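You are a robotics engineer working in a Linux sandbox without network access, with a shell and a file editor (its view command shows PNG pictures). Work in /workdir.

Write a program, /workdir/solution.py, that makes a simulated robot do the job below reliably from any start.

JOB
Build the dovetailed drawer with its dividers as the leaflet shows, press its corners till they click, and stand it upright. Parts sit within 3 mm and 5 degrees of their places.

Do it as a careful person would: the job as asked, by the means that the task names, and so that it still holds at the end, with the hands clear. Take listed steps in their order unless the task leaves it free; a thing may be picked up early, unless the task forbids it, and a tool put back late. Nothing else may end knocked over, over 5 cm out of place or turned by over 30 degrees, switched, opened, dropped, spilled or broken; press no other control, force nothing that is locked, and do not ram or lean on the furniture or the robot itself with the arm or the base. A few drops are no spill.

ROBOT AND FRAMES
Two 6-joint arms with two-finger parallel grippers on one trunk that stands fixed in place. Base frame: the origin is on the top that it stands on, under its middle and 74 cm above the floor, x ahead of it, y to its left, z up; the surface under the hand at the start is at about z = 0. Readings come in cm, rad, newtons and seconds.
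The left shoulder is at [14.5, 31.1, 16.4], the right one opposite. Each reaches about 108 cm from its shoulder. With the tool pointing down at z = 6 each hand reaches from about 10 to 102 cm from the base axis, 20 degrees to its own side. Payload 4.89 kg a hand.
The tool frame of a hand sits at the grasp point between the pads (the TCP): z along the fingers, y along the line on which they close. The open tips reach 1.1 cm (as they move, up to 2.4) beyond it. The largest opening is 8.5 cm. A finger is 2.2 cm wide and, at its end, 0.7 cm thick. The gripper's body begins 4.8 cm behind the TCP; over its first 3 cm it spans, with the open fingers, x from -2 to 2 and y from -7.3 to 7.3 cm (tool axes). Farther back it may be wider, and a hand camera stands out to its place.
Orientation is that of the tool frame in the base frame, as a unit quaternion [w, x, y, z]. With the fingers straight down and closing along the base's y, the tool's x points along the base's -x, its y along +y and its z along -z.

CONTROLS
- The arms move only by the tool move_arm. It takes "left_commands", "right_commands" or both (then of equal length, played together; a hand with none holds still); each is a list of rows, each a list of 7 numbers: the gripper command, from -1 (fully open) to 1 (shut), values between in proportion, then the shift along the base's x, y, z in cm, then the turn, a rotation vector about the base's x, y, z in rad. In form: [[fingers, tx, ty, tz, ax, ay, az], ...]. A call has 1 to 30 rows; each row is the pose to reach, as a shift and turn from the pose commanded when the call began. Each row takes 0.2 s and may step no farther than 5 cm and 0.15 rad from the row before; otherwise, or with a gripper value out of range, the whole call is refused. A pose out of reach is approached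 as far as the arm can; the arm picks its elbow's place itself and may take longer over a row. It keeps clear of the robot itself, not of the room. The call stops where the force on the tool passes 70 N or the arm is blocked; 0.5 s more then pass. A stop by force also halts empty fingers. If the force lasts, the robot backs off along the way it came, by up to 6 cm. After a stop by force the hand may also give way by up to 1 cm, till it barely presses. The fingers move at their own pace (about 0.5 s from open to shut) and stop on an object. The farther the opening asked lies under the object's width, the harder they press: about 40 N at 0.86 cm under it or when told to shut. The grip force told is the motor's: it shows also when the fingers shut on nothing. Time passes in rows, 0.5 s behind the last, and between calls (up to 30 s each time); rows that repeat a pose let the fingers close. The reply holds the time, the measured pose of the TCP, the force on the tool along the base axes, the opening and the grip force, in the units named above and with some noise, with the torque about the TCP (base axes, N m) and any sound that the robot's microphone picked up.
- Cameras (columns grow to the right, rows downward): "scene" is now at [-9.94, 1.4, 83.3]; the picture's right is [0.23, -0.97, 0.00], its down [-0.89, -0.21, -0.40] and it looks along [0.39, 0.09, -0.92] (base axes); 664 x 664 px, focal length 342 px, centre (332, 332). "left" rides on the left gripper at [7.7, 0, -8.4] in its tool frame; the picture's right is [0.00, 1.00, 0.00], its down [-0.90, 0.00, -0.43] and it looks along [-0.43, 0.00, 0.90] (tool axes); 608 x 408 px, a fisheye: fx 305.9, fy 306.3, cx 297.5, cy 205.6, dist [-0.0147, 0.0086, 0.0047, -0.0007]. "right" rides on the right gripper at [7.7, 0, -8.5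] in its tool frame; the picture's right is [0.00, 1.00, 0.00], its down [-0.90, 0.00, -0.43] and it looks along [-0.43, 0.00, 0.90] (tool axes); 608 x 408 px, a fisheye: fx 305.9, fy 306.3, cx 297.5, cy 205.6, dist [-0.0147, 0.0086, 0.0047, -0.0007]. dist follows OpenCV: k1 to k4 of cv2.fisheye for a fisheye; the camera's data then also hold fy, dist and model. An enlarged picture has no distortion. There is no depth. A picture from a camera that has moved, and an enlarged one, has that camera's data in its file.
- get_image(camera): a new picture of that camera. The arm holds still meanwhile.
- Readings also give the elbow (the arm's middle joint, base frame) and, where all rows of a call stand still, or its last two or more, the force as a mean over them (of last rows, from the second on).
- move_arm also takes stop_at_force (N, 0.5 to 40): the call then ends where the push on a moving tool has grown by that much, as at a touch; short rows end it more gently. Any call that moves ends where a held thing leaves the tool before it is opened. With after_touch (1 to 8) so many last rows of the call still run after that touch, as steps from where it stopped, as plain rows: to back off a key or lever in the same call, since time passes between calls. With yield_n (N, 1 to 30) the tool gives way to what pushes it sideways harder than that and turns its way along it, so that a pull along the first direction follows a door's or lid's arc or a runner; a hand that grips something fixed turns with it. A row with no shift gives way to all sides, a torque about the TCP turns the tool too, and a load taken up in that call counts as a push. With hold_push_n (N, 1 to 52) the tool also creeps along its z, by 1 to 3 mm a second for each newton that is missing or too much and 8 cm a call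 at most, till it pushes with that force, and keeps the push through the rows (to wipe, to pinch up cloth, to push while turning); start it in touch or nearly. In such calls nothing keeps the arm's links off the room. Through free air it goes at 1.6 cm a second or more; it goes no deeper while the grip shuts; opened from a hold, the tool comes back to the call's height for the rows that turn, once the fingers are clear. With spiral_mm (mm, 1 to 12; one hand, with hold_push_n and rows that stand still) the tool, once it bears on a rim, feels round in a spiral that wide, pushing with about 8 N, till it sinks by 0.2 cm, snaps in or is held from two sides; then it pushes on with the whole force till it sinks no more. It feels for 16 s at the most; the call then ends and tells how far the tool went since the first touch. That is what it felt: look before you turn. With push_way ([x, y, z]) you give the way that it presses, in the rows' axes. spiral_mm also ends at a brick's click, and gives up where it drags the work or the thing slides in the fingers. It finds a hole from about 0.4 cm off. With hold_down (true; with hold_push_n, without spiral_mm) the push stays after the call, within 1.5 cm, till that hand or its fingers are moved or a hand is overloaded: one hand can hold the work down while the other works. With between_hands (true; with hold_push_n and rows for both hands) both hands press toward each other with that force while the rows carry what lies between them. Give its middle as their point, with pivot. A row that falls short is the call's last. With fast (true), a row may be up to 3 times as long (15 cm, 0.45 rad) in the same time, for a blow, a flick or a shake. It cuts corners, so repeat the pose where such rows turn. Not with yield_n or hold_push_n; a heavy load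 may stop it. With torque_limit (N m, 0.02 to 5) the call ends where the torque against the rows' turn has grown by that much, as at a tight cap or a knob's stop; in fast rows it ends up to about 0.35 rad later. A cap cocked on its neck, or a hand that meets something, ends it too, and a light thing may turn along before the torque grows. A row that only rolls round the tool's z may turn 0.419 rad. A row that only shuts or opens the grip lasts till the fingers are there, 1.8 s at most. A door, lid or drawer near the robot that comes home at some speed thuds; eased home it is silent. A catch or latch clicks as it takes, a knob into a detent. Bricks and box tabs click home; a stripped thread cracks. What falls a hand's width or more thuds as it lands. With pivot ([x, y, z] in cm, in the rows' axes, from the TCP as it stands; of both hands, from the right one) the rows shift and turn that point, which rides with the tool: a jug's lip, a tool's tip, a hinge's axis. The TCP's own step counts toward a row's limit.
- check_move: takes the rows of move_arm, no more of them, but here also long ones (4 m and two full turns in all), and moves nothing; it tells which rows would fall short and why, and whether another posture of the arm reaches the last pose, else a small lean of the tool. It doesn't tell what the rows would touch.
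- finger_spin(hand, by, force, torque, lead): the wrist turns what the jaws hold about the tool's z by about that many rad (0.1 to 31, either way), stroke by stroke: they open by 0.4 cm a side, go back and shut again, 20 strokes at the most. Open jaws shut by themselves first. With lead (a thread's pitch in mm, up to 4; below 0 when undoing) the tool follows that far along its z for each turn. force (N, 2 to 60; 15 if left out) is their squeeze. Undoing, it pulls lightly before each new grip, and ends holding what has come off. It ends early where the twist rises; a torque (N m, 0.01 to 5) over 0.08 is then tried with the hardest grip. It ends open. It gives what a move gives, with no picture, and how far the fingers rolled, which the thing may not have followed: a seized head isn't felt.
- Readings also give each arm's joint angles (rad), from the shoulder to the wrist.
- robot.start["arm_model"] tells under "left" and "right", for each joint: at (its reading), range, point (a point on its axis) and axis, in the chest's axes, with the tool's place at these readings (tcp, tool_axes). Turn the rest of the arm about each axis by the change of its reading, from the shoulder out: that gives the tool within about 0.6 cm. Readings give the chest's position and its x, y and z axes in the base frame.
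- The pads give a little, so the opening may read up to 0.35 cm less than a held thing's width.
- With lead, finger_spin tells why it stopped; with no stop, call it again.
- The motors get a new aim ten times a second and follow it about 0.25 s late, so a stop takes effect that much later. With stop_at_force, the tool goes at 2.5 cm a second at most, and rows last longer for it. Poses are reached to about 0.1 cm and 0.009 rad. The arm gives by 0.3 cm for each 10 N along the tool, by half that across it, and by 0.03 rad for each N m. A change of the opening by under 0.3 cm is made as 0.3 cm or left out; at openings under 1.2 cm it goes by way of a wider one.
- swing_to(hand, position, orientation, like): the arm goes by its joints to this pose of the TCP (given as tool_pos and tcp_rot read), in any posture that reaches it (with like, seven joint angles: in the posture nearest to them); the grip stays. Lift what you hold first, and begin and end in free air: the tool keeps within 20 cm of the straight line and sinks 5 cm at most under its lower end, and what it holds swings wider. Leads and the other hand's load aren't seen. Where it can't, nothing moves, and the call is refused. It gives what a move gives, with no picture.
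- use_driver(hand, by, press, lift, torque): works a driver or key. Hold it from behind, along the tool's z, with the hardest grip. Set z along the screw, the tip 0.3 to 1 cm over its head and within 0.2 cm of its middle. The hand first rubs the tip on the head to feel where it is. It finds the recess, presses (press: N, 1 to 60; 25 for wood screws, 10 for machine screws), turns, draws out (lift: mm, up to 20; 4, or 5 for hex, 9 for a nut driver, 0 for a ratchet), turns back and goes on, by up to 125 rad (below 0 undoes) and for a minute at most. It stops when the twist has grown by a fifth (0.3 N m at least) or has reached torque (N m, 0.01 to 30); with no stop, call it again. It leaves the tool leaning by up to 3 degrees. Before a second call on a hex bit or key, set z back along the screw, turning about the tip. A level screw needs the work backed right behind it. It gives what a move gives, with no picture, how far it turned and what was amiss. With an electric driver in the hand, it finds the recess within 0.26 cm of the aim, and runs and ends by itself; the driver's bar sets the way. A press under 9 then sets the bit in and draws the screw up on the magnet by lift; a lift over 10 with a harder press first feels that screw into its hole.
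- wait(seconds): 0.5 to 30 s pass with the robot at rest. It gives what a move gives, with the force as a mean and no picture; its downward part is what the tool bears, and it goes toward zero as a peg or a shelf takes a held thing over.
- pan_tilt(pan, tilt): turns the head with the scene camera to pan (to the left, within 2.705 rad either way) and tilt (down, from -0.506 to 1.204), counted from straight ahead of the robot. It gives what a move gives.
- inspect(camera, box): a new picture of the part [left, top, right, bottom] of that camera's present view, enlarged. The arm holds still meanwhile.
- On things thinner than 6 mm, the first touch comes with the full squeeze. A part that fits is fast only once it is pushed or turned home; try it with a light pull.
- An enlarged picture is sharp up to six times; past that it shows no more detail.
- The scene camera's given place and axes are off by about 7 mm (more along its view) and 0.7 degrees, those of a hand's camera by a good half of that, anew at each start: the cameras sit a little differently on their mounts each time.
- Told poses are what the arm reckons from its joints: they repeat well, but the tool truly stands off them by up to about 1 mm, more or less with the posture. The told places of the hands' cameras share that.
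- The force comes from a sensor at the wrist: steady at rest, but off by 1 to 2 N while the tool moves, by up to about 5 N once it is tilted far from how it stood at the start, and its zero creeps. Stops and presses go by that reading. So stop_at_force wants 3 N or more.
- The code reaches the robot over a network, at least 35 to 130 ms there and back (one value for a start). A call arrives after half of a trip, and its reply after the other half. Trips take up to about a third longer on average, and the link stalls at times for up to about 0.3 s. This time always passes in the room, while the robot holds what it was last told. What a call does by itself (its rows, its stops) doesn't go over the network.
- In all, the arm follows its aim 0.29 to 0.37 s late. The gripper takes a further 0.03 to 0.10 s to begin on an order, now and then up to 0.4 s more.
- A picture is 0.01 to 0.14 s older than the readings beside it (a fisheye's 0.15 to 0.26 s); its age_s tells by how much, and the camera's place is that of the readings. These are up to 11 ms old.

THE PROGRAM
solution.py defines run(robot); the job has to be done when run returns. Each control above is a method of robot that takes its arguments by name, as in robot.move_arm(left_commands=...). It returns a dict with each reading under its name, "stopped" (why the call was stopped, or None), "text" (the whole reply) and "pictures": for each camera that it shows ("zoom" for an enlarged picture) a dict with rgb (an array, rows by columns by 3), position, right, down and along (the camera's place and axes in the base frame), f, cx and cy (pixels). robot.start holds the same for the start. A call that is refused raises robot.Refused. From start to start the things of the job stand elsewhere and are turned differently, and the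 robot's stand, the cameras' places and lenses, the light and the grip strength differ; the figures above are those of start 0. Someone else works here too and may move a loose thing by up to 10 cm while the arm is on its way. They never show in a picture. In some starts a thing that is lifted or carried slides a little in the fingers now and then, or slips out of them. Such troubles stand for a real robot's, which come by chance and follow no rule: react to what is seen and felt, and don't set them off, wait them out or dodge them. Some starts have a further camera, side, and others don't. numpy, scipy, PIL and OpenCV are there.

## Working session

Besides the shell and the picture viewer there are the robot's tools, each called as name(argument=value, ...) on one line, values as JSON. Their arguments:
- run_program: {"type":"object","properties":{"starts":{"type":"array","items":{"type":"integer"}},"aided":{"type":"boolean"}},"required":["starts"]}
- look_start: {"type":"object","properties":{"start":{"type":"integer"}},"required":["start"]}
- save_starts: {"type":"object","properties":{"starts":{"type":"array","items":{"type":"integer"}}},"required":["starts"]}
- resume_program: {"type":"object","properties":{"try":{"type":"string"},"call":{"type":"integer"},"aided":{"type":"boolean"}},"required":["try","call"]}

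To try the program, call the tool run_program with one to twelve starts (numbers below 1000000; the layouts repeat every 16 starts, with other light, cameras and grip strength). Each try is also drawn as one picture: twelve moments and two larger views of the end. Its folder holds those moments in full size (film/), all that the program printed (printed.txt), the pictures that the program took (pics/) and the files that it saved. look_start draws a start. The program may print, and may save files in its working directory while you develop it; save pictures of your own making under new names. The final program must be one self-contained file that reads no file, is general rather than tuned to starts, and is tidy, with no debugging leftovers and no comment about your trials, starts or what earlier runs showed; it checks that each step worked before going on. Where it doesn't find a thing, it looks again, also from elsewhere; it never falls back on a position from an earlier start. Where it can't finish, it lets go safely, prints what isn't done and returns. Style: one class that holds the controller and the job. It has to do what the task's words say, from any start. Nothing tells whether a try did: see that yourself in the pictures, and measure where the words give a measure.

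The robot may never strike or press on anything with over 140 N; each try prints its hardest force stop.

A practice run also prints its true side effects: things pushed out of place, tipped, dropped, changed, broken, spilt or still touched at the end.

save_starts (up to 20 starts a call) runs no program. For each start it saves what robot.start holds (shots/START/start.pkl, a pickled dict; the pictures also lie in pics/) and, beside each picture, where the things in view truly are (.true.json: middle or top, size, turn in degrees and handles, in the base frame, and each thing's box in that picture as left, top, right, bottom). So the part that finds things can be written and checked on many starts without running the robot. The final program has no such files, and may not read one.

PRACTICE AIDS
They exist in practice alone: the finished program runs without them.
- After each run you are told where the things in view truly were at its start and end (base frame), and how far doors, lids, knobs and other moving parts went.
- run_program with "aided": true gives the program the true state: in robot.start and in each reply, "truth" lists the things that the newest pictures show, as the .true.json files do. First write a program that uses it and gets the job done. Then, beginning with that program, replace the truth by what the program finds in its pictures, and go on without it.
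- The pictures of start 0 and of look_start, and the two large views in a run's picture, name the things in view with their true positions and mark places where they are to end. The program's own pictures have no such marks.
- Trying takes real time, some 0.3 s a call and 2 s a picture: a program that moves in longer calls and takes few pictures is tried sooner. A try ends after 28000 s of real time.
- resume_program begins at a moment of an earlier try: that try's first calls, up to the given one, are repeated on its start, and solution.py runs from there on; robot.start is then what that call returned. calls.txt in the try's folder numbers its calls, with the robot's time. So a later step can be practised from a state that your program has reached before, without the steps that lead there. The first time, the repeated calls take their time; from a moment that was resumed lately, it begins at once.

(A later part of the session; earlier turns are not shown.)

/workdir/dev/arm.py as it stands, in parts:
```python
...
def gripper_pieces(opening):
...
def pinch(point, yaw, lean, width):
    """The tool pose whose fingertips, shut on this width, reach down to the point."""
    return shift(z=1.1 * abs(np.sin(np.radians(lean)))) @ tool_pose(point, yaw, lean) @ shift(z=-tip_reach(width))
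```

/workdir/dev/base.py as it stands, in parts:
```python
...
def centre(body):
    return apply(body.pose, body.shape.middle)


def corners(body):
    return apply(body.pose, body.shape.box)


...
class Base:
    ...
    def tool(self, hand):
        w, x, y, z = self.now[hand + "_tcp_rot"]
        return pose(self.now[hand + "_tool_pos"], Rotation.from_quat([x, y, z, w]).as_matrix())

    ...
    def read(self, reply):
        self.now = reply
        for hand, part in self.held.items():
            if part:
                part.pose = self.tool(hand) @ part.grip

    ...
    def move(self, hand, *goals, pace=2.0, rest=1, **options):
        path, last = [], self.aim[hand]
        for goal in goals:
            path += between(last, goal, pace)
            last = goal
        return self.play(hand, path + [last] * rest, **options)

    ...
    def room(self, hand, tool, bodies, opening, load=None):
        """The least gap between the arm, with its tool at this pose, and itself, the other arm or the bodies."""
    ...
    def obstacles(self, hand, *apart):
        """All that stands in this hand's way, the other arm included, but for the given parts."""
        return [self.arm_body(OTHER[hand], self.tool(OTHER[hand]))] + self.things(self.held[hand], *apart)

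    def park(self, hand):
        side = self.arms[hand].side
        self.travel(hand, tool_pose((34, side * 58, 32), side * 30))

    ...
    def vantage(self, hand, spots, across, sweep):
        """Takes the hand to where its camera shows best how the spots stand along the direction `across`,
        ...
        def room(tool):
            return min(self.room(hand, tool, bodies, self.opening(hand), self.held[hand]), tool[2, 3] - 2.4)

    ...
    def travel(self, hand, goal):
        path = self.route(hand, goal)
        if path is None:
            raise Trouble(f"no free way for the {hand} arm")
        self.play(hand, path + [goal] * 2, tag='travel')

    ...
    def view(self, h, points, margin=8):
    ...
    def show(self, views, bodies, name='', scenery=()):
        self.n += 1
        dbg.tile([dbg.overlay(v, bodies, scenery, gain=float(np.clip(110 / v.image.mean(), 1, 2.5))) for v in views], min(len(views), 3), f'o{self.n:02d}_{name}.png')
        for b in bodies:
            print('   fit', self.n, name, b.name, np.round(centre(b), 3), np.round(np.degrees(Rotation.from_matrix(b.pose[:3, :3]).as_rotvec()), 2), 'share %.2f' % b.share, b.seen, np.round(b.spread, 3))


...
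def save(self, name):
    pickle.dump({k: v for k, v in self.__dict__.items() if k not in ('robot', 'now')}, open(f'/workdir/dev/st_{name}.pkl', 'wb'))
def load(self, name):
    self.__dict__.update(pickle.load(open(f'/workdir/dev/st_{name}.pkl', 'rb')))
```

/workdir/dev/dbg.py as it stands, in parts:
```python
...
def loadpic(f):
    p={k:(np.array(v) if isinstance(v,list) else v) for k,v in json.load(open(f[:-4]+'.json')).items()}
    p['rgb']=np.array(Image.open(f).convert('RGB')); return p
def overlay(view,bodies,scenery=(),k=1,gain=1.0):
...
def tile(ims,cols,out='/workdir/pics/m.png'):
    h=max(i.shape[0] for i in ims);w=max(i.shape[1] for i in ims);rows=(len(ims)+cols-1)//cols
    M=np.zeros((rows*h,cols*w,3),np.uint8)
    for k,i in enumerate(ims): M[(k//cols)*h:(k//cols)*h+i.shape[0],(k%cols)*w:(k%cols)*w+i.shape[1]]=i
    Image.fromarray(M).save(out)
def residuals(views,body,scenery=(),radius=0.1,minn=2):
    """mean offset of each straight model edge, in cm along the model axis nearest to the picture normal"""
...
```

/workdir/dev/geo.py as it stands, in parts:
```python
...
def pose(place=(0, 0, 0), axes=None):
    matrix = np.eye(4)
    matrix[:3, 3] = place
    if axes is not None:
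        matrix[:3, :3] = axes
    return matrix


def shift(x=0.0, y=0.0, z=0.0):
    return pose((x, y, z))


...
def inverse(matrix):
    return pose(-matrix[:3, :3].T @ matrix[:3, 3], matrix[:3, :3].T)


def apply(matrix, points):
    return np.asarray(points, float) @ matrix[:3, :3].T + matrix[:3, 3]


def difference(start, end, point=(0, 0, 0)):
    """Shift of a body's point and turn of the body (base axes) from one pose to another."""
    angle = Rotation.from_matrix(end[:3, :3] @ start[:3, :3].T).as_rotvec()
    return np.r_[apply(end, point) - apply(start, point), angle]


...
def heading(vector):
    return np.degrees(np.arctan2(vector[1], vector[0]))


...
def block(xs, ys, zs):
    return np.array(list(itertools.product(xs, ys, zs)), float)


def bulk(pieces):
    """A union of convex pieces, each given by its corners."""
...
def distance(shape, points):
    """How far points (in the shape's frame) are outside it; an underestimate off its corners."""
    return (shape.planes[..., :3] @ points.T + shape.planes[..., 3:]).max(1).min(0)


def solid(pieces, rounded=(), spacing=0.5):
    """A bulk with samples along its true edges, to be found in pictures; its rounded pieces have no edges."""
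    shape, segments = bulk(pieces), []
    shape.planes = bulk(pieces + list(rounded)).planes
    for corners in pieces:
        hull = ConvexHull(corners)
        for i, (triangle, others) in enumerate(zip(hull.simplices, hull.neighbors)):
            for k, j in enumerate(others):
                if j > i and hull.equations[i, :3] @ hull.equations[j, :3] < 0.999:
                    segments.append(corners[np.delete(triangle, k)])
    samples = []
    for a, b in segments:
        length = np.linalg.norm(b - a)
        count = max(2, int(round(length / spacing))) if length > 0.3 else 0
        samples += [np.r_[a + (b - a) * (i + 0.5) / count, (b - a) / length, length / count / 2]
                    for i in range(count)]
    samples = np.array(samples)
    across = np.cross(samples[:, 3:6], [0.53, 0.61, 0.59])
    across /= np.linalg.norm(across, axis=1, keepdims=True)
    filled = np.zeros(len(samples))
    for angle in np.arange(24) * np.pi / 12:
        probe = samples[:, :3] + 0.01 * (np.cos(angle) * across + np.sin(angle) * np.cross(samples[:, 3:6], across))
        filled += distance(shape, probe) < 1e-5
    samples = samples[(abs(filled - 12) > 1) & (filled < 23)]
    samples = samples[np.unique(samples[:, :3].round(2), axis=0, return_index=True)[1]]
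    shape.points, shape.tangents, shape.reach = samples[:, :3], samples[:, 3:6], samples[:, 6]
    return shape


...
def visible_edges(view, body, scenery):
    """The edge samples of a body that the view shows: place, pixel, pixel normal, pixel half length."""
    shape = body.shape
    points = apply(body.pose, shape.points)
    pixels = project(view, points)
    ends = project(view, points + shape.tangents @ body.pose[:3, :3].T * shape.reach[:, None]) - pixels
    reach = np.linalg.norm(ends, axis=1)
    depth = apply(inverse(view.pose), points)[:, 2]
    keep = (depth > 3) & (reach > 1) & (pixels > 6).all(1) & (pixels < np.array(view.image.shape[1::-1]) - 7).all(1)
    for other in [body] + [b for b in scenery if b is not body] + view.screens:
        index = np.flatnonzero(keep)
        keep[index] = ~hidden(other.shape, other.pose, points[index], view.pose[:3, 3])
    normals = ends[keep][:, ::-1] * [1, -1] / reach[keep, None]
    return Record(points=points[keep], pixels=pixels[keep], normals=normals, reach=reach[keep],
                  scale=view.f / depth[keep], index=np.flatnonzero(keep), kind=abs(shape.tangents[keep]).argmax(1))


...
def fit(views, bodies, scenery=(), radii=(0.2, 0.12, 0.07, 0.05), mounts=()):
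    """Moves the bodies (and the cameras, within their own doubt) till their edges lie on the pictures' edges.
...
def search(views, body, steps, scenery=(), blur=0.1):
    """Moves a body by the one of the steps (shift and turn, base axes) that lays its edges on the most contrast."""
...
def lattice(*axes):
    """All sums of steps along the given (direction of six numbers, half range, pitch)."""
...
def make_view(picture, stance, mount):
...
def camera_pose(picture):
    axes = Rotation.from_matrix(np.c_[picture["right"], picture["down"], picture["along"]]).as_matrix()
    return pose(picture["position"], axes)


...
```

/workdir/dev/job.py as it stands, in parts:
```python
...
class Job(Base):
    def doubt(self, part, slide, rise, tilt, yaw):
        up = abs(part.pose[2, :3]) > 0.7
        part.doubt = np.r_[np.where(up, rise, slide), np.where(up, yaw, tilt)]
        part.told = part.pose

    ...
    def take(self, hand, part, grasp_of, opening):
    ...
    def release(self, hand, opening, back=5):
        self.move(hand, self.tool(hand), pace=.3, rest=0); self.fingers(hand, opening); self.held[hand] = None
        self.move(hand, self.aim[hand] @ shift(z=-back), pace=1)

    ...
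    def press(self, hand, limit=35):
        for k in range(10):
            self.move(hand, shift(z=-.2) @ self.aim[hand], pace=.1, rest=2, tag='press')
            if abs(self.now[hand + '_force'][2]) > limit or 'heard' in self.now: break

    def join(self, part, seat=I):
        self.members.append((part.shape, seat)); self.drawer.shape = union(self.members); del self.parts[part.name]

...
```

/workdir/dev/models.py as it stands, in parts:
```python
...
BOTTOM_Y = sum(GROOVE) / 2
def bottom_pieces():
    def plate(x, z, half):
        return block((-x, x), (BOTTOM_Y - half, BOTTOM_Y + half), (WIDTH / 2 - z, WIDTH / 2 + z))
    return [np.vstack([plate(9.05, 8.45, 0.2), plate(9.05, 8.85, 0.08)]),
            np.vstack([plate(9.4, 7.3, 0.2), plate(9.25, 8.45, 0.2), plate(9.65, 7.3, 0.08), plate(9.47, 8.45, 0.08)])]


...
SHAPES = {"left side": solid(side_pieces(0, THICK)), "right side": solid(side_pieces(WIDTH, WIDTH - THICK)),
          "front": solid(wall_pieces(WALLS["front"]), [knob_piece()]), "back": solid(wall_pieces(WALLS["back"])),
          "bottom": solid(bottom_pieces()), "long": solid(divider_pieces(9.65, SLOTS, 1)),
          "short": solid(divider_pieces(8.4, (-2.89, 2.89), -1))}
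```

View /workdir/pics/m.png

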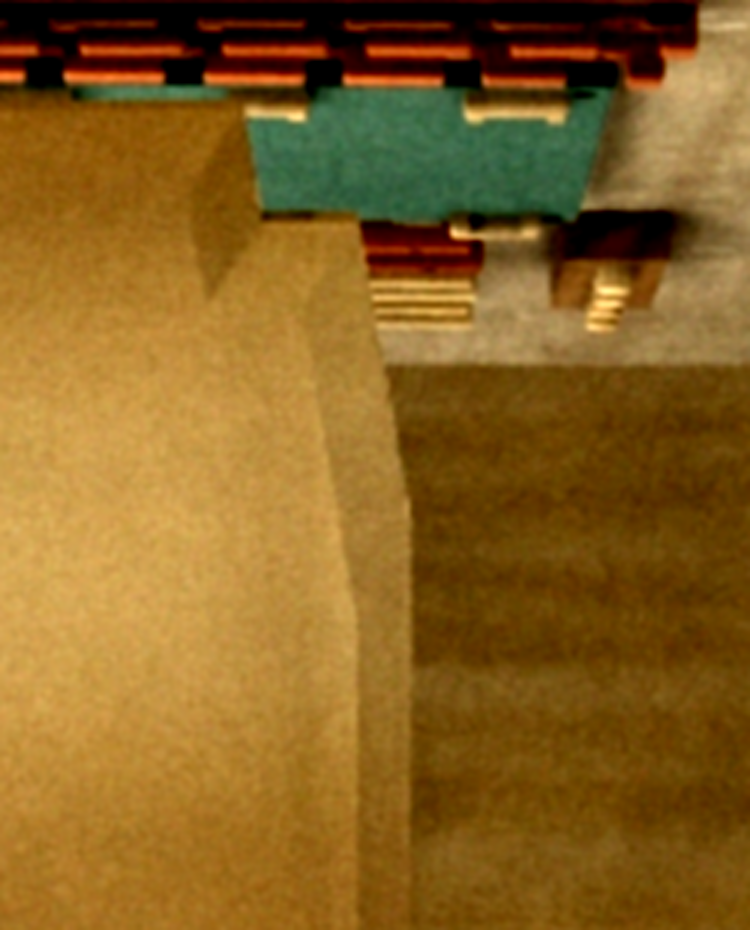

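```bash
cd /workdir/dev && python3 - <<'EOF'
import re
s=open('models.py').read()
s=s.replace("""    return [np.vstack([plate(9.05, 8.45, 0.2), plate(9.05, 8.85, 0.08)]),
            np.vstack([plate(9.4, 7.3, 0.2), plate(9.25, 8.45, 0.2), plate(9.65, 7.3, 0.08), plate(9.47, 8.45, 0.08)])]""",
"""    return [np.vstack([plate(8.85, 8.4, 0.2), plate(9.08, 8.4, 0.09), plate(9.05, 8.85, 0.08)]),
            np.vstack([plate(9.45, 7.0, 0.2), plate(9.26, 8.4, 0.2), plate(9.65, 7.38, 0.09), plate(9.46, 8.4, 0.09)])]""")
s=s.replace('"bottom": solid(bottom_pieces())','"bottom": solid(bottom_pieces(), outline=True)')
open('models.py','w').write(s)
s=open('geo.py').read()
s=s.replace("def solid(pieces, rounded=(), spacing=0.5):","def solid(pieces, rounded=(), outline=False, spacing=0.5):")
s=s.replace("    shape.points, shape.tangents, shape.reach = samples[:, :3], samples[:, 3:6], samples[:, 6]\n","    shape.points, shape.tangents, shape.reach = samples[:, :3], samples[:, 3:6], samples[:, 6]\n    shape.outline = outline\n")
s=s.replace("""    for other in [body] + [b for b in scenery if b is not body] + view.screens:""","""    if getattr(shape, "outline", False):
        sight = shape.points - apply(inverse(body.pose), view.pose[:3, 3])
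        keep &= distance(shape, shape.points + 0.05 * sight / np.linalg.norm(sight, axis=1, keepdims=True)) > 0
    for other in [body] + [b for b in scenery if b is not body] + view.screens:""")
open('geo.py','w').write(s)
EOF
cat > t13.py <<'EOF'
from job import *
st=pickle.load(open('st_d.pkl','rb')); d=st['drawer']; b=st['parts']['bottom']; b.shape=SHAPES['bottom']
vs=[]
for n in (174,175,176):
    p=dbg.loadpic(f'/workdir/runs/022_start0/pics/{n}_zoom.png'); told=camera_pose(p)
    if n==174: stance=Record(pose=told,told=told,doubt=[.07]*3+[.002]*3)
    v=make_view(p,stance,st['mount']['left']); v.screens=[Record(shape=bulk(gripper_pieces(8.5)),pose=st['aim']['left'])]; vs.append(v)
T=st['aim']['right']; x,y,z=T[:3,:3].T; lever=np.cross(y,centre(b)-T[:3,3]); p0=b.pose
import time; t=time.time()
d.doubt=[.3,.3,.02,.003,.003,.02]; fit(vs,[d],[b]); print(d.share)
search(vs,b,lattice((np.r_[x,0,0,0],1.2,.15),(np.r_[z,0,0,0],1.2,.15),(np.r_[lever,y],.16,.016)),[d],blur=.15)
print(difference(p0,b.pose,b.shape.middle),time.time()-t)
b.doubt=[.3,.15,.3,.01,.04,.01]; fit(vs,[b,d]); print(difference(p0,b.pose,b.shape.middle),b.share,d.share,b.spread)
rel=inverse(d.pose)@b.pose
print(apply(rel,[(-9.4,BOTTOM_Y,1),(9.4,BOTTOM_Y,1)]),difference(I,rel))
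dbg.residuals(vs,b,[d])
dbg.tile([dbg.overlay(v,[b,d],gain=1.4) for v in vs],3)
EOF
python3 t13.py
```

```text
0.7305611462499392
[-0.169  0.001 -0.751 -0.    -0.016 -0.   ] 0.5066659450531006
[-0.087  0.004 -0.845 -0.003 -0.     0.005] 0.8621259943256359 0.73661383950334 [0.07  0.067 0.074 0.004 0.002 0.002]
[[-9.481  1.177 19.721]
 [ 9.319  1.313 19.717]] [-0.073  0.058 18.721 -0.002  0.     0.007]
('x', (0.0, 1.27, 0.6), 'y', 0.0) 57 model 1.265 off 0.019 sd 0.023
('x', (0.0, 1.38, 1.05), 'y', 0.0) 3 model 1.385 off -0.006 sd 0.012
('z', (-9.45, 1.38, 0.0), 'y', 0.0) 21 model 1.385 off 0.033 sd 0.022
('z', (-9.0, 1.0, 1.0), 'y', 0.0) 4 model 1.355 off -0.021 sd 0.037
('z', (-9.0, 1.0, 2.0), 'y', 0.0) 4 model 1.385 off 0.005 sd 0.020
('z', (9.65, 1.1, 0.0), 'x', 0.0) 43 model 9.650 off -0.001 sd 0.009
('z', (10.0, 1.0, 1.0), 'x', 0.0) 2 model 9.508 off -0.045 sd 0.002
('z', (10.0, 1.0, 2.0), 'x', 0.0) 2 model 9.603 off -0.048 sd 0.002
```

View /workdir/pics/m.png

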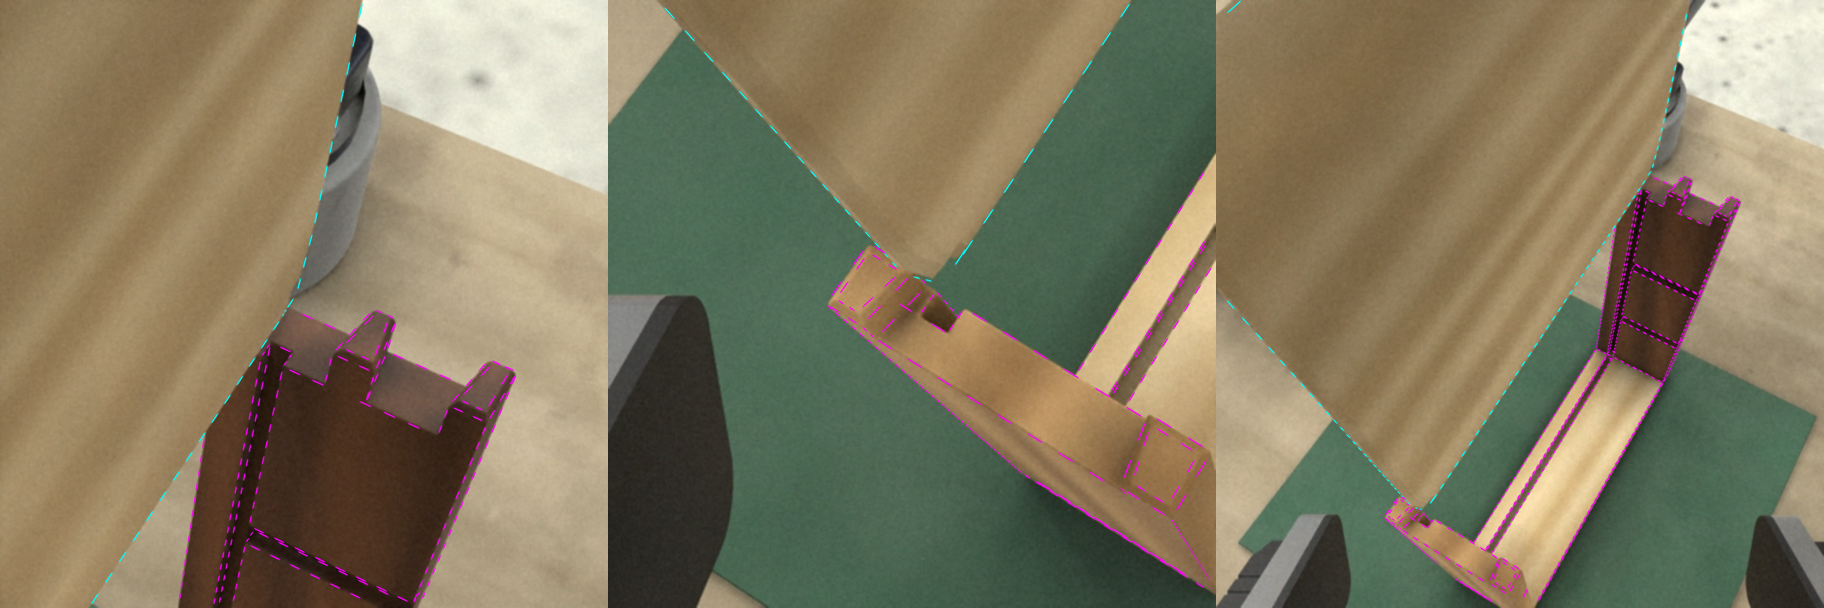

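```bash
cd /workdir && cat > solution.py <<'EOF'
import sys
sys.path.insert(0,'/workdir/dev')
from job import *
def run(robot):
    s=Job(robot); load(s,'d'); d=s.drawer; b=s.parts['bottom']; h='right'; b.shape=SHAPES['bottom']
    def look(name):
        spots=apply(d.pose,[(-9.4,1.2,18.6),(9.4,1.2,18.6)])
        vs=[s.view('left',p+block(*[(-1.5,1.5)]*3),10) for p in spots]+[s.view('left',np.vstack([spots+5*Z,spots-5*Z]),30)]
        for v in vs: v.stance=vs[0].stance; v.stance.doubt=[.07]*3+[.002]*3
        own=s.view(h,np.vstack([corners(d),corners(b)]),10); own.stance.doubt=[.03]*3+[.001]*3
        T=s.tool(h); x,y,z=T[:3,:3].T; lever=np.cross(y,centre(b)-T[:3,3]); p0=b.pose
        search(vs,b,lattice((np.r_[x,0,0,0],1.2,.15),(np.r_[z,0,0,0],1.2,.15),(np.r_[lever,y],.16,.016)),[d],blur=.15)
        b.told=b.pose; b.doubt=[.3,.1,.3,.008,.04,.008]; s.doubt(d,.3,.02,.003,.02)
        fit(vs+[own],[b,d]); s.show(vs+[own],[b,d],name)
        rel=inverse(d.pose)@b.pose
        print(apply(rel,[(-9.4,BOTTOM_Y,1),(9.4,BOTTOM_Y,1)]).ravel(),difference(I,rel)[3:])
        b.grip=inverse(s.tool(h))@b.pose
    look('a')
    s.move(h,shift(z=17.9)@d.pose@inverse(b.grip),pace=.3,rest=4)
    look('b')
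    s.move(h,shift(z=17.3)@d.pose@inverse(b.grip),pace=.3,rest=4)
    for z in (16,14,10,5,1,-.3):
        if s.move(h,shift(z=z)@d.pose@inverse(b.grip),pace=.2 if z>13 or z<0 else .5,stop_at_force=5,tag=str(z)): break
    print('height',difference(d.pose,b.pose))
    s.press(h,12)
    print('height',difference(d.pose,b.pose))
    s.release(h,3,6)
    s.join(b)
    save(s,'e')
EOF
```

```text
(no output)
```

resume_program(try="022_start0", call=142)

```text
start 0: the program ran to its end; ended at 294 s after 22 calls; force stops 0; side effects: none; picture: runs/024_start0/film.png
truly, at the start (base frame, cm): left drawer side middle [31.9, 9.3, 0.7], turned 156.0 degrees; drawer bottom middle [45.2, -27.3, 9.9], turned 101.0 degrees; long divider middle [21.2, -14.1, 2.9], turned 13.0 degrees; short divider middle [22.8, -21.5, 2.9], turned 13.0 degrees; long divider middle [22.0, -17.8, 2.9], turned 13.0 degrees; short divider middle [23.7, -25.2, 2.9], turned 13.0 degrees; drawer front middle [30.4, 31.5, 1.5], turned -86.0 degrees; drawer back middle [29.2, 40.9, 0.5], turned -84.0 degrees; right drawer side middle [25.7, 57.0, 0.5], turned 140.0 degrees; drawer leaflet middle [62.9, 20.1, 13.3], turned -76.0 degrees; bottom holder middle [45.0, -27.3, 1.7], turned 11.0 degrees; carpenter pencil middle [70.0, 52.0, 0.4], turned 75.0 degrees; board holder middle [22.4, -19.6, 1.4], turned -77.0 degrees
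truly, at the end (base frame, cm): left drawer side middle [30.4, 11.6, 0.7], turned 0.0 degrees; drawer bottom middle [30.6, 10.0, 9.7], turned 0.0 degrees; long divider middle [21.2, -14.1, 2.9], turned 13.0 degrees; short divider middle [22.8, -21.5, 2.9], turned 13.0 degrees; long divider middle [22.0, -17.8, 2.9], turned 13.0 degrees; short divider middle [23.7, -25.2, 2.9], turned 13.0 degrees; drawer front middle [19.8, 11.6, 9.7], turned 0.0 degrees; drawer back middle [40.4, 11.5, 9.7], turned 0.0 degrees; right drawer side middle [17.3, 54.7, 0.5], turned 137.0 degrees; drawer leaflet middle [62.9, 20.1, 13.3], turned -76.0 degrees; board holder middle [22.4, -19.6, 1.4], turned -77.0 degrees
   fit 25 a bottom [30.45   9.981 28.684] [ 0.   -0.01  0.07] share 0.88 154 [0.037 0.031 0.053 0.002 0.002 0.001]
   fit 25 a left side [30.399 11.548  9.737] [ 0.05  0.03 -0.28] share 0.76 1344 [0.042 0.04  0.019 0.001 0.001 0.001]
[-9.545  1.184 19.94   9.255  1.3   19.956] [-0.001 -0.001  0.006]
 265.0 r  p[30.62, 9.87, 36.44] e[-0.09, -0.03, 0.02] F[-0.2, 0.0, -0.1] T[0.01, -0.04, 0.02] w0.42  
   fit 26 b bottom [30.561  9.896 27.81 ] [ 0.18 -0.12 -0.34] share 0.85 163 [0.037 0.031 0.025 0.001 0.001 0.001]
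   fit 26 b left side [30.425 11.533  9.744] [-0.03  0.   -0.23] share 0.76 1316 [0.041 0.039 0.019 0.001 0.001 0.001]
[-9.44   1.202 19.045  9.36   1.166 19.086] [ 0.004 -0.002 -0.002]
 269.4 r  p[30.64, 9.89, 35.63] e[-0.06, -0.03, -0.04] F[-0.4, 0.3, 0.0] T[-0.02, -0.06, -0.02] w0.42  
 271.7 r 16 p[30.64, 9.92, 34.39] e[-0.06, -0.0, 0.02] F[-0.1, 0.1, 0.0] T[-0.02, -0.04, 0.01] w0.42  
 274.6 r 14 p[30.66, 9.93, 32.4] e[-0.04, 0.01, 0.03] F[-0.4, 0.1, -0.2] T[-0.03, -0.06, 0.01] w0.42  
 277.1 r 10 p[30.64, 9.91, 28.36] e[-0.06, -0.01, -0.01] F[-0.2, 0.3, -0.1] T[-0.04, -0.05, 0.01] w0.42  
 280.0 r 5 p[30.67, 9.95, 23.35] e[-0.03, 0.03, -0.02] F[-0.1, 0.1, -0.4] T[-0.03, -0.04, 0.01] w0.42  
 282.5 r 1 p[30.67, 9.94, 19.4] e[-0.03, 0.02, 0.03] F[-0.2, 0.0, -0.2] T[-0.01, -0.03, 0.01] w0.42  
 284.9 r -0.3 p[30.68, 9.96, 18.27] e[-0.02, 0.04, 0.2] F[0.1, 0.1, 0.8] T[-0.04, -0.01, 0.0] w0.42 stopped in row 8 (right hand): the force 
height [-0.015  0.103 -0.108  0.004 -0.    -0.002]
 286.4 r press p[30.69, 9.97, 18.27] e[0.01, 0.01, 0.2] F[-0.4, -0.4, 5.4] T[-0.1, 0.04, 0.0] w0.42  
 287.9 r press p[30.69, 9.98, 18.27] e[0.01, 0.02, 0.4] F[-1.1, -1.5, 10.1] T[-0.09, 0.05, 0.01] w0.42  
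 289.3 r press p[30.7, 9.99, 18.27] e[0.02, 0.03, 0.6] F[-1.9, -2.3, 14.6] T[-0.14, 0.07, 0.02] w0.42  
height [ 0.005  0.133 -0.108  0.004 -0.    -0.002]
 290.6 r  p[30.7, 9.98, 18.27] e[0.0, -0.01, 0.0] F[0.0, -0.2, 0.8] T[-0.03, -0.01, 0.02] w0.42  
 291.7 r fingers p[30.7, 9.98, 18.27] e[0.0, -0.01, 0.0] F[0.2, 0.1, 0.6] T[-0.02, 0.01, -0.01] w3.0  
 293.8 r  p[30.66, 9.93, 24.25] e[-0.04, -0.06, -0.02] F[-0.3, 0.0, -0.3] T[0.02, -0.07, 0.01] w3.0
```

```bash
cd /workdir && tail -2 runs/024_start0/calls.txt; cat > solution.py <<'EOF'
import sys
sys.path.insert(0,'/workdir/dev')
from job import *
def run(robot):
    s=Job(robot); load(s,'e'); d=s.drawer; p=s.parts['right side']; h='left'
    s.park('right')
    def grasp(p,off,lean,flip): return pinch([*(centre(p)+off*p.pose[:3,0])[:2],.12],heading(p.pose[:3,0])+flip,lean,5.6)
    opts=[]
    for k in itertools.product((0,-3,3),(0,-15,15,-30,30,-45,45),(0,180)):
        g=grasp(p,*k); pl=d.pose@inverse(p.pose)@g
        r=[s.room(h,t,s.obstacles(h,p,d),7) for t in (g,shift(z=8)@g,pl,shift(z=5)@pl)]
        opts.append((min(r+[2.5])-.01*abs(k[1])-.05*abs(k[0]),k,np.round(r,1)))
    opts.sort(key=lambda o:-o[0])
    for o in opts[:5]: print(o)
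    k=opts[0][1]
    s.take(h,p,lambda p:grasp(p,*k),7)
    s.travel(h,shift(z=4)@d.pose@inverse(p.grip))
    s.move(h,shift(z=2.5)@d.pose@inverse(p.grip),pace=1,rest=3)
    spots=apply(d.pose,[(-10,2.8,19.5),(10,2.8,19.5)])
    s.vantage('right',spots,d.pose[:3,0],[d.pose@inverse(p.grip)])
    boxes=[(k,block((w*8,w*11),(0,5.6),(17,21))) for k in HANDS for w in (-1,1)]
    s.look(h,p,boxes,'hover')
    s.move(h,shift(z=1.3)@d.pose@inverse(p.grip),pace=.3,rest=4)
    s.look(h,p,boxes,'hover')
    save(s,'f')
    s.move(h,shift(z=-1.5)@s.aim[h],pace=.1,stop_at_force=5,tag='down')
    print('height',difference(d.pose,p.pose))
    s.press(h,20)
    print('height',difference(d.pose,p.pose))
    s.look(h,p,boxes,'pressed')
    s.release(h,7.5)
    save(s,'g')
EOF
```

```text
163 291.7 s move_arm
164 293.8 s move_arm
```

resume_program(try="024_start0", call=164)

```text
start 0: the program crashed; ended at 330 s after 15 calls; force stops 0; side effects: trinket side1 is still touched; picture: runs/025_start0/film.png
truly, at the start (base frame, cm): left drawer side middle [31.9, 9.3, 0.7], turned 156.0 degrees; drawer bottom middle [45.2, -27.3, 9.9], turned 101.0 degrees; long divider middle [21.2, -14.1, 2.9], turned 13.0 degrees; short divider middle [22.8, -21.5, 2.9], turned 13.0 degrees; long divider middle [22.0, -17.8, 2.9], turned 13.0 degrees; short divider middle [23.7, -25.2, 2.9], turned 13.0 degrees; drawer front middle [30.4, 31.5, 1.5], turned -86.0 degrees; drawer back middle [29.2, 40.9, 0.5], turned -84.0 degrees; right drawer side middle [25.7, 57.0, 0.5], turned 140.0 degrees; drawer leaflet middle [62.9, 20.1, 13.3], turned -76.0 degrees; bottom holder middle [45.0, -27.3, 1.7], turned 11.0 degrees; carpenter pencil middle [70.0, 52.0, 0.4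], turned 75.0 degrees; board holder middle [22.4, -19.6, 1.4], turned -77.0 degrees
truly, at the end (base frame, cm): left drawer side middle [30.4, 11.6, 0.7], turned 0.0 degrees; drawer bottom middle [30.6, 10.0, 9.7], turned 0.0 degrees; long divider middle [21.2, -14.1, 2.9], turned 13.0 degrees; short divider middle [22.8, -21.5, 2.9], turned 13.0 degrees; long divider middle [22.0, -17.8, 2.9], turned 13.0 degrees; short divider middle [23.7, -25.2, 2.9], turned 13.0 degrees; drawer front middle [19.8, 11.6, 9.7], turned 0.0 degrees; drawer back middle [40.4, 11.5, 9.7], turned 0.0 degrees; right drawer side middle [30.3, 11.5, 21.1], turned -1.0 degrees; board holder middle [22.4, -19.6, 1.4], turned -77.0 degrees; drawer leaflet middle [62.9, 20.1, 13.3], turned -76.0 degrees
 
(np.float64(-0.15896941510827428), (-3, 45, 0), array([0.4, 2.3, 6.9, 6.9]))
(np.float64(-0.8786282046153854), (-3, -45, 180), array([-0.3, -0.3,  6.1,  6.1]))
(np.float64(-2.8841343061739573), (3, -45, 0), array([-2.2, -2.3, 10. , 11.7]))
(np.float64(-3.4628371564567844), (3, 30, 180), array([-0.7, -3. , 14.2, 14.4]))
(np.float64(-5.145657949032249), (0, -45, 0), array([-4.7, -4.7, 12.6, 12.6]))
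 304.7 l fingers p[40.91, 15.99, 29.93] e[-0.06, 0.04, -0.04] F[-0.9, 1.0, -0.5] T[-0.19, -0.02, 0.19] w7.03  
 310.2 l travel p[20.48, 51.75, 12.22] e[-0.03, 0.05, -0.07] F[-2.7, 0.9, 0.1] T[-0.05, -0.31, -0.15] w7.03  
 311.1 l travel p[20.48, 51.75, 12.21] e[-0.03, 0.05, -0.08] F[-2.8, 0.8, 0.2] T[-0.05, -0.33, -0.16] w7.03  
   fit 27 far right side [17.198 54.678  0.499] [  0.13   0.   137.11] share 0.95 99 [0.013 0.013 0.012 0.002 0.002 0.001]
 313.5 l  p[20.33, 51.77, 5.3] e[-0.09, 0.08, 0.01] F[-2.3, 0.8, 0.5] T[-0.09, -0.29, -0.11] w7.03  
   fit 28 near right side [17.175 54.691  0.507] [  0.13   0.08 137.13] share 0.89 140 [0.013 0.012 0.01  0.001 0.001 0.   ]
 316.2 l  p[20.36, 51.78, 2.3] e[-0.04, 0.08, 0.01] F[-1.8, 0.7, 0.0] T[-0.04, -0.2, -0.08] w7.03  
 317.9 l fingers p[20.39, 51.76, 2.31] e[-0.01, 0.06, 0.02] F[-2.3, -0.1, 4.7] T[-0.06, -0.17, -0.11] w5.59  
 319.8 l  p[20.34, 51.73, 6.26] e[-0.06, 0.03, -0.03] F[-1.8, 0.5, -1.6] T[0.03, -0.15, -0.13] w5.59  
   fit 29 held right side [17.131 54.649  4.495] [ -0.1    0.02 137.29] share 0.81 112 [0.014 0.014 0.012 0.001 0.001 0.001]
grip change [-0.006 -0.021  0.044 -0.001 -0.001  0.005]
 325.9 l travel p[32.09, 21.84, 22.47] e[-0.06, -0.0, -0.01] F[-2.6, -0.5, -0.5] T[0.13, -0.35, -0.14] w5.59  
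 328.0 l travel p[26.02, 11.52, 24.38] e[-0.07, -0.0, -0.07] F[-1.9, 0.1, -0.3] T[0.08, -0.22, -0.04] w5.59  
 329.7 l  p[26.02, 11.52, 22.95] e[-0.07, -0.0, -0.0] F[-3.0, -0.5, -0.7] T[0.13, -0.4, 0.03] w5.59  
Traceback (most recent call last):
  File "solution.py", line 20, in run
    s.vantage('right',spots,d.pose[:3,0],[d.pose@inverse(p.grip)])
    ~~~~~~~~~^^^^^^^^^^^^^^^^^^^^^^^^^^^^^^^^^^^^^^^^^^^^^^^^^^^^^
  File "/workdir/dev/base.py", line 154, in vantage
    raise Trouble(f"the {hand} hand finds no place to watch from")
base.Trouble: the right hand finds no place to watch from
```

```bash
cd /workdir; tail -4 runs/025_start0/calls.txt; sed -i 's/spots=apply(d.pose,\[(-10,2.8,19.5),(10,2.8,19.5)\])/spots=apply(d.pose,[(-10,2.8,21.5),(10,2.8,21.5)])/' solution.py; grep -n spots solution.py
```

```text
176 319.9 s inspect
177 325.9 s move_arm
178 328.0 s move_arm
179 329.7 s move_arm
19:    spots=apply(d.pose,[(-10,2.8,21.5),(10,2.8,21.5)])
20:    s.vantage('right',spots,d.pose[:3,0],[d.pose@inverse(p.grip)])
```

resume_program(try="024_start0", call=164)

```text
start 0: the program ran to its end; ended at 363 s after 39 calls; force stops 0; side effects: none; picture: runs/026_start0/film.png
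truly, at the start (base frame, cm): left drawer side middle [31.9, 9.3, 0.7], turned 156.0 degrees; drawer bottom middle [45.2, -27.3, 9.9], turned 101.0 degrees; long divider middle [21.2, -14.1, 2.9], turned 13.0 degrees; short divider middle [22.8, -21.5, 2.9], turned 13.0 degrees; long divider middle [22.0, -17.8, 2.9], turned 13.0 degrees; short divider middle [23.7, -25.2, 2.9], turned 13.0 degrees; drawer front middle [30.4, 31.5, 1.5], turned -86.0 degrees; drawer back middle [29.2, 40.9, 0.5], turned -84.0 degrees; right drawer side middle [25.7, 57.0, 0.5], turned 140.0 degrees; drawer leaflet middle [62.9, 20.1, 13.3], turned -76.0 degrees; bottom holder middle [45.0, -27.3, 1.7], turned 11.0 degrees; carpenter pencil middle [70.0, 52.0, 0.4], turned 75.0 degrees; board holder middle [22.4, -19.6, 1.4], turned -77.0 degrees
truly, at the end (base frame, cm): left drawer side middle [30.4, 11.6, 0.7], turned 0.0 degrees; drawer bottom middle [30.6, 10.0, 9.7], turned 0.0 degrees; long divider middle [21.2, -14.1, 2.9], turned 13.0 degrees; short divider middle [22.8, -21.5, 2.9], turned 13.0 degrees; long divider middle [22.0, -17.8, 2.9], turned 13.0 degrees; short divider middle [23.7, -25.2, 2.9], turned 13.0 degrees; drawer front middle [19.8, 11.6, 9.7], turned 0.0 degrees; drawer back middle [40.4, 11.5, 9.7], turned 0.0 degrees; right drawer side middle [30.2, 11.4, 19.7], turned -1.0 degrees; drawer leaflet middle [62.9, 20.1, 13.3], turned -76.0 degrees; board holder middle [22.4, -19.6, 1.4], turned -77.0 degrees
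 24.42] e[-0.03, 0.06, -0.01] F[-1.6, 0.5, -0.3] T[0.05, -0.19, -0.07] w5.59  
 329.7 l  p[26.06, 11.54, 22.93] e[-0.0, 0.03, 0.0] F[-2.9, -0.2, -1.0] T[0.1, -0.41, 0.01] w5.59  
vantage [ 4.094  6.919 37.477] -90
 336.0 r travel p[55.42, -20.29, 35.74] e[0.02, 0.06, -0.04] F[1.0, 0.0, -1.7] T[0.05, 0.23, -0.02] w3.0  
 340.2 r travel p[35.45, 16.33, 26.3] e[-0.0, -0.04, -0.05] F[2.2, -1.6, -1.7] T[0.11, 0.39, -0.25] w3.0  
   fit 30 hover right side [30.409 11.579 21.113] [0.02 2.43 0.07] share 0.61 212 [0.02  0.01  0.008 0.001 0.001 0.001]
   fit 30 hover left side [30.382 11.515  9.737] [-0.01  0.05 -0.29] share 0.59 212 [0.014 0.011 0.011 0.001 0.001 0.001]
rel [0.016 0.062 2.426 0.    0.042 0.006]
 345.1 l  p[25.92, 11.54, 21.61] e[-0.04, 0.03, -0.01] F[-2.3, -0.6, 0.3] T[0.11, -0.44, 0.02] w5.59  
   fit 31 hover right side [30.226 11.421 20.012] [-0.5  -0.08 -1.06] share 0.68 208 [0.014 0.009 0.008 0.001 0.001 0.001]
   fit 31 hover left side [30.368 11.553  9.743] [-0.02  0.15 -0.26] share 0.61 126 [0.017 0.014 0.015 0.002 0.002 0.001]
rel [-0.168 -0.136  1.319 -0.008 -0.004 -0.014]
 348.8 l down p[25.92, 11.54, 21.47] e[-0.04, 0.03, 1.35] F[-3.1, -1.0, -0.3] T[0.16, -0.55, 0.07] w5.59 stopped in row 5 (left hand): the force  
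height [-0.128 -0.251  1.199 -0.007 -0.004 -0.013]
 350.3 l press p[25.92, 11.54, 21.46] e[0.0, 0.0, 0.19] F[-2.7, -0.3, 5.2] T[0.22, -0.55, 0.01] w5.59  
 351.8 l press p[25.92, 11.53, 21.46] e[0.0, -0.01, 0.39] F[-2.5, 0.4, 10.6] T[0.35, -0.41, 0.0] w5.59  
 353.3 l press p[25.91, 11.52, 21.45] e[-0.01, -0.02, 0.58] F[-2.8, 1.0, 16.0] T[0.41, -0.52, -0.02] w5.59  
 354.8 l press p[25.9, 11.49, 21.37] e[-0.02, -0.05, 0.7] F[-2.8, 1.0, 19.5] T[0.45, -0.57, 0.05] w5.59  
 356.2 l press p[25.9, 11.48, 21.35] e[-0.02, -0.06, 0.88] F[-2.5, 1.7, 23.2] T[0.35, -0.56, 0.04] w5.59  
height [ 0.072 -0.322  1.131 -0.007 -0.015 -0.011]
   fit 32 pressed right side [30.239 11.396 19.713] [-0.02  0.04 -0.97] share 0.84 207 [0.014 0.01  0.008 0.001 0.    0.001]
   fit 32 pressed left side [30.387 11.54   9.742] [ 0.02  0.24 -0.22] share 0.58 106 [0.018 0.018 0.016 0.002 0.002 0.001]
rel [-0.189 -0.142  1.02  -0.001 -0.003 -0.013]
 359.9 l  p[25.89, 11.47, 21.36] e[-0.01, -0.01, 0.01] F[-2.1, -0.5, -0.5] T[0.13, -0.32, 0.04] w5.59  
 361.0 l fingers p[25.89, 11.47, 21.35] e[-0.01, -0.01, 0.0] F[-2.4, -0.3, -0.6] T[0.12, -0.41, 0.02] w7.52  
 362.9 l  p[22.18, 11.7, 24.61] e[0.05, 0.06, -0.02] F[-2.5, 0.2, -0.5] T[0.1, -0.41, -0.05] w7.52
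```

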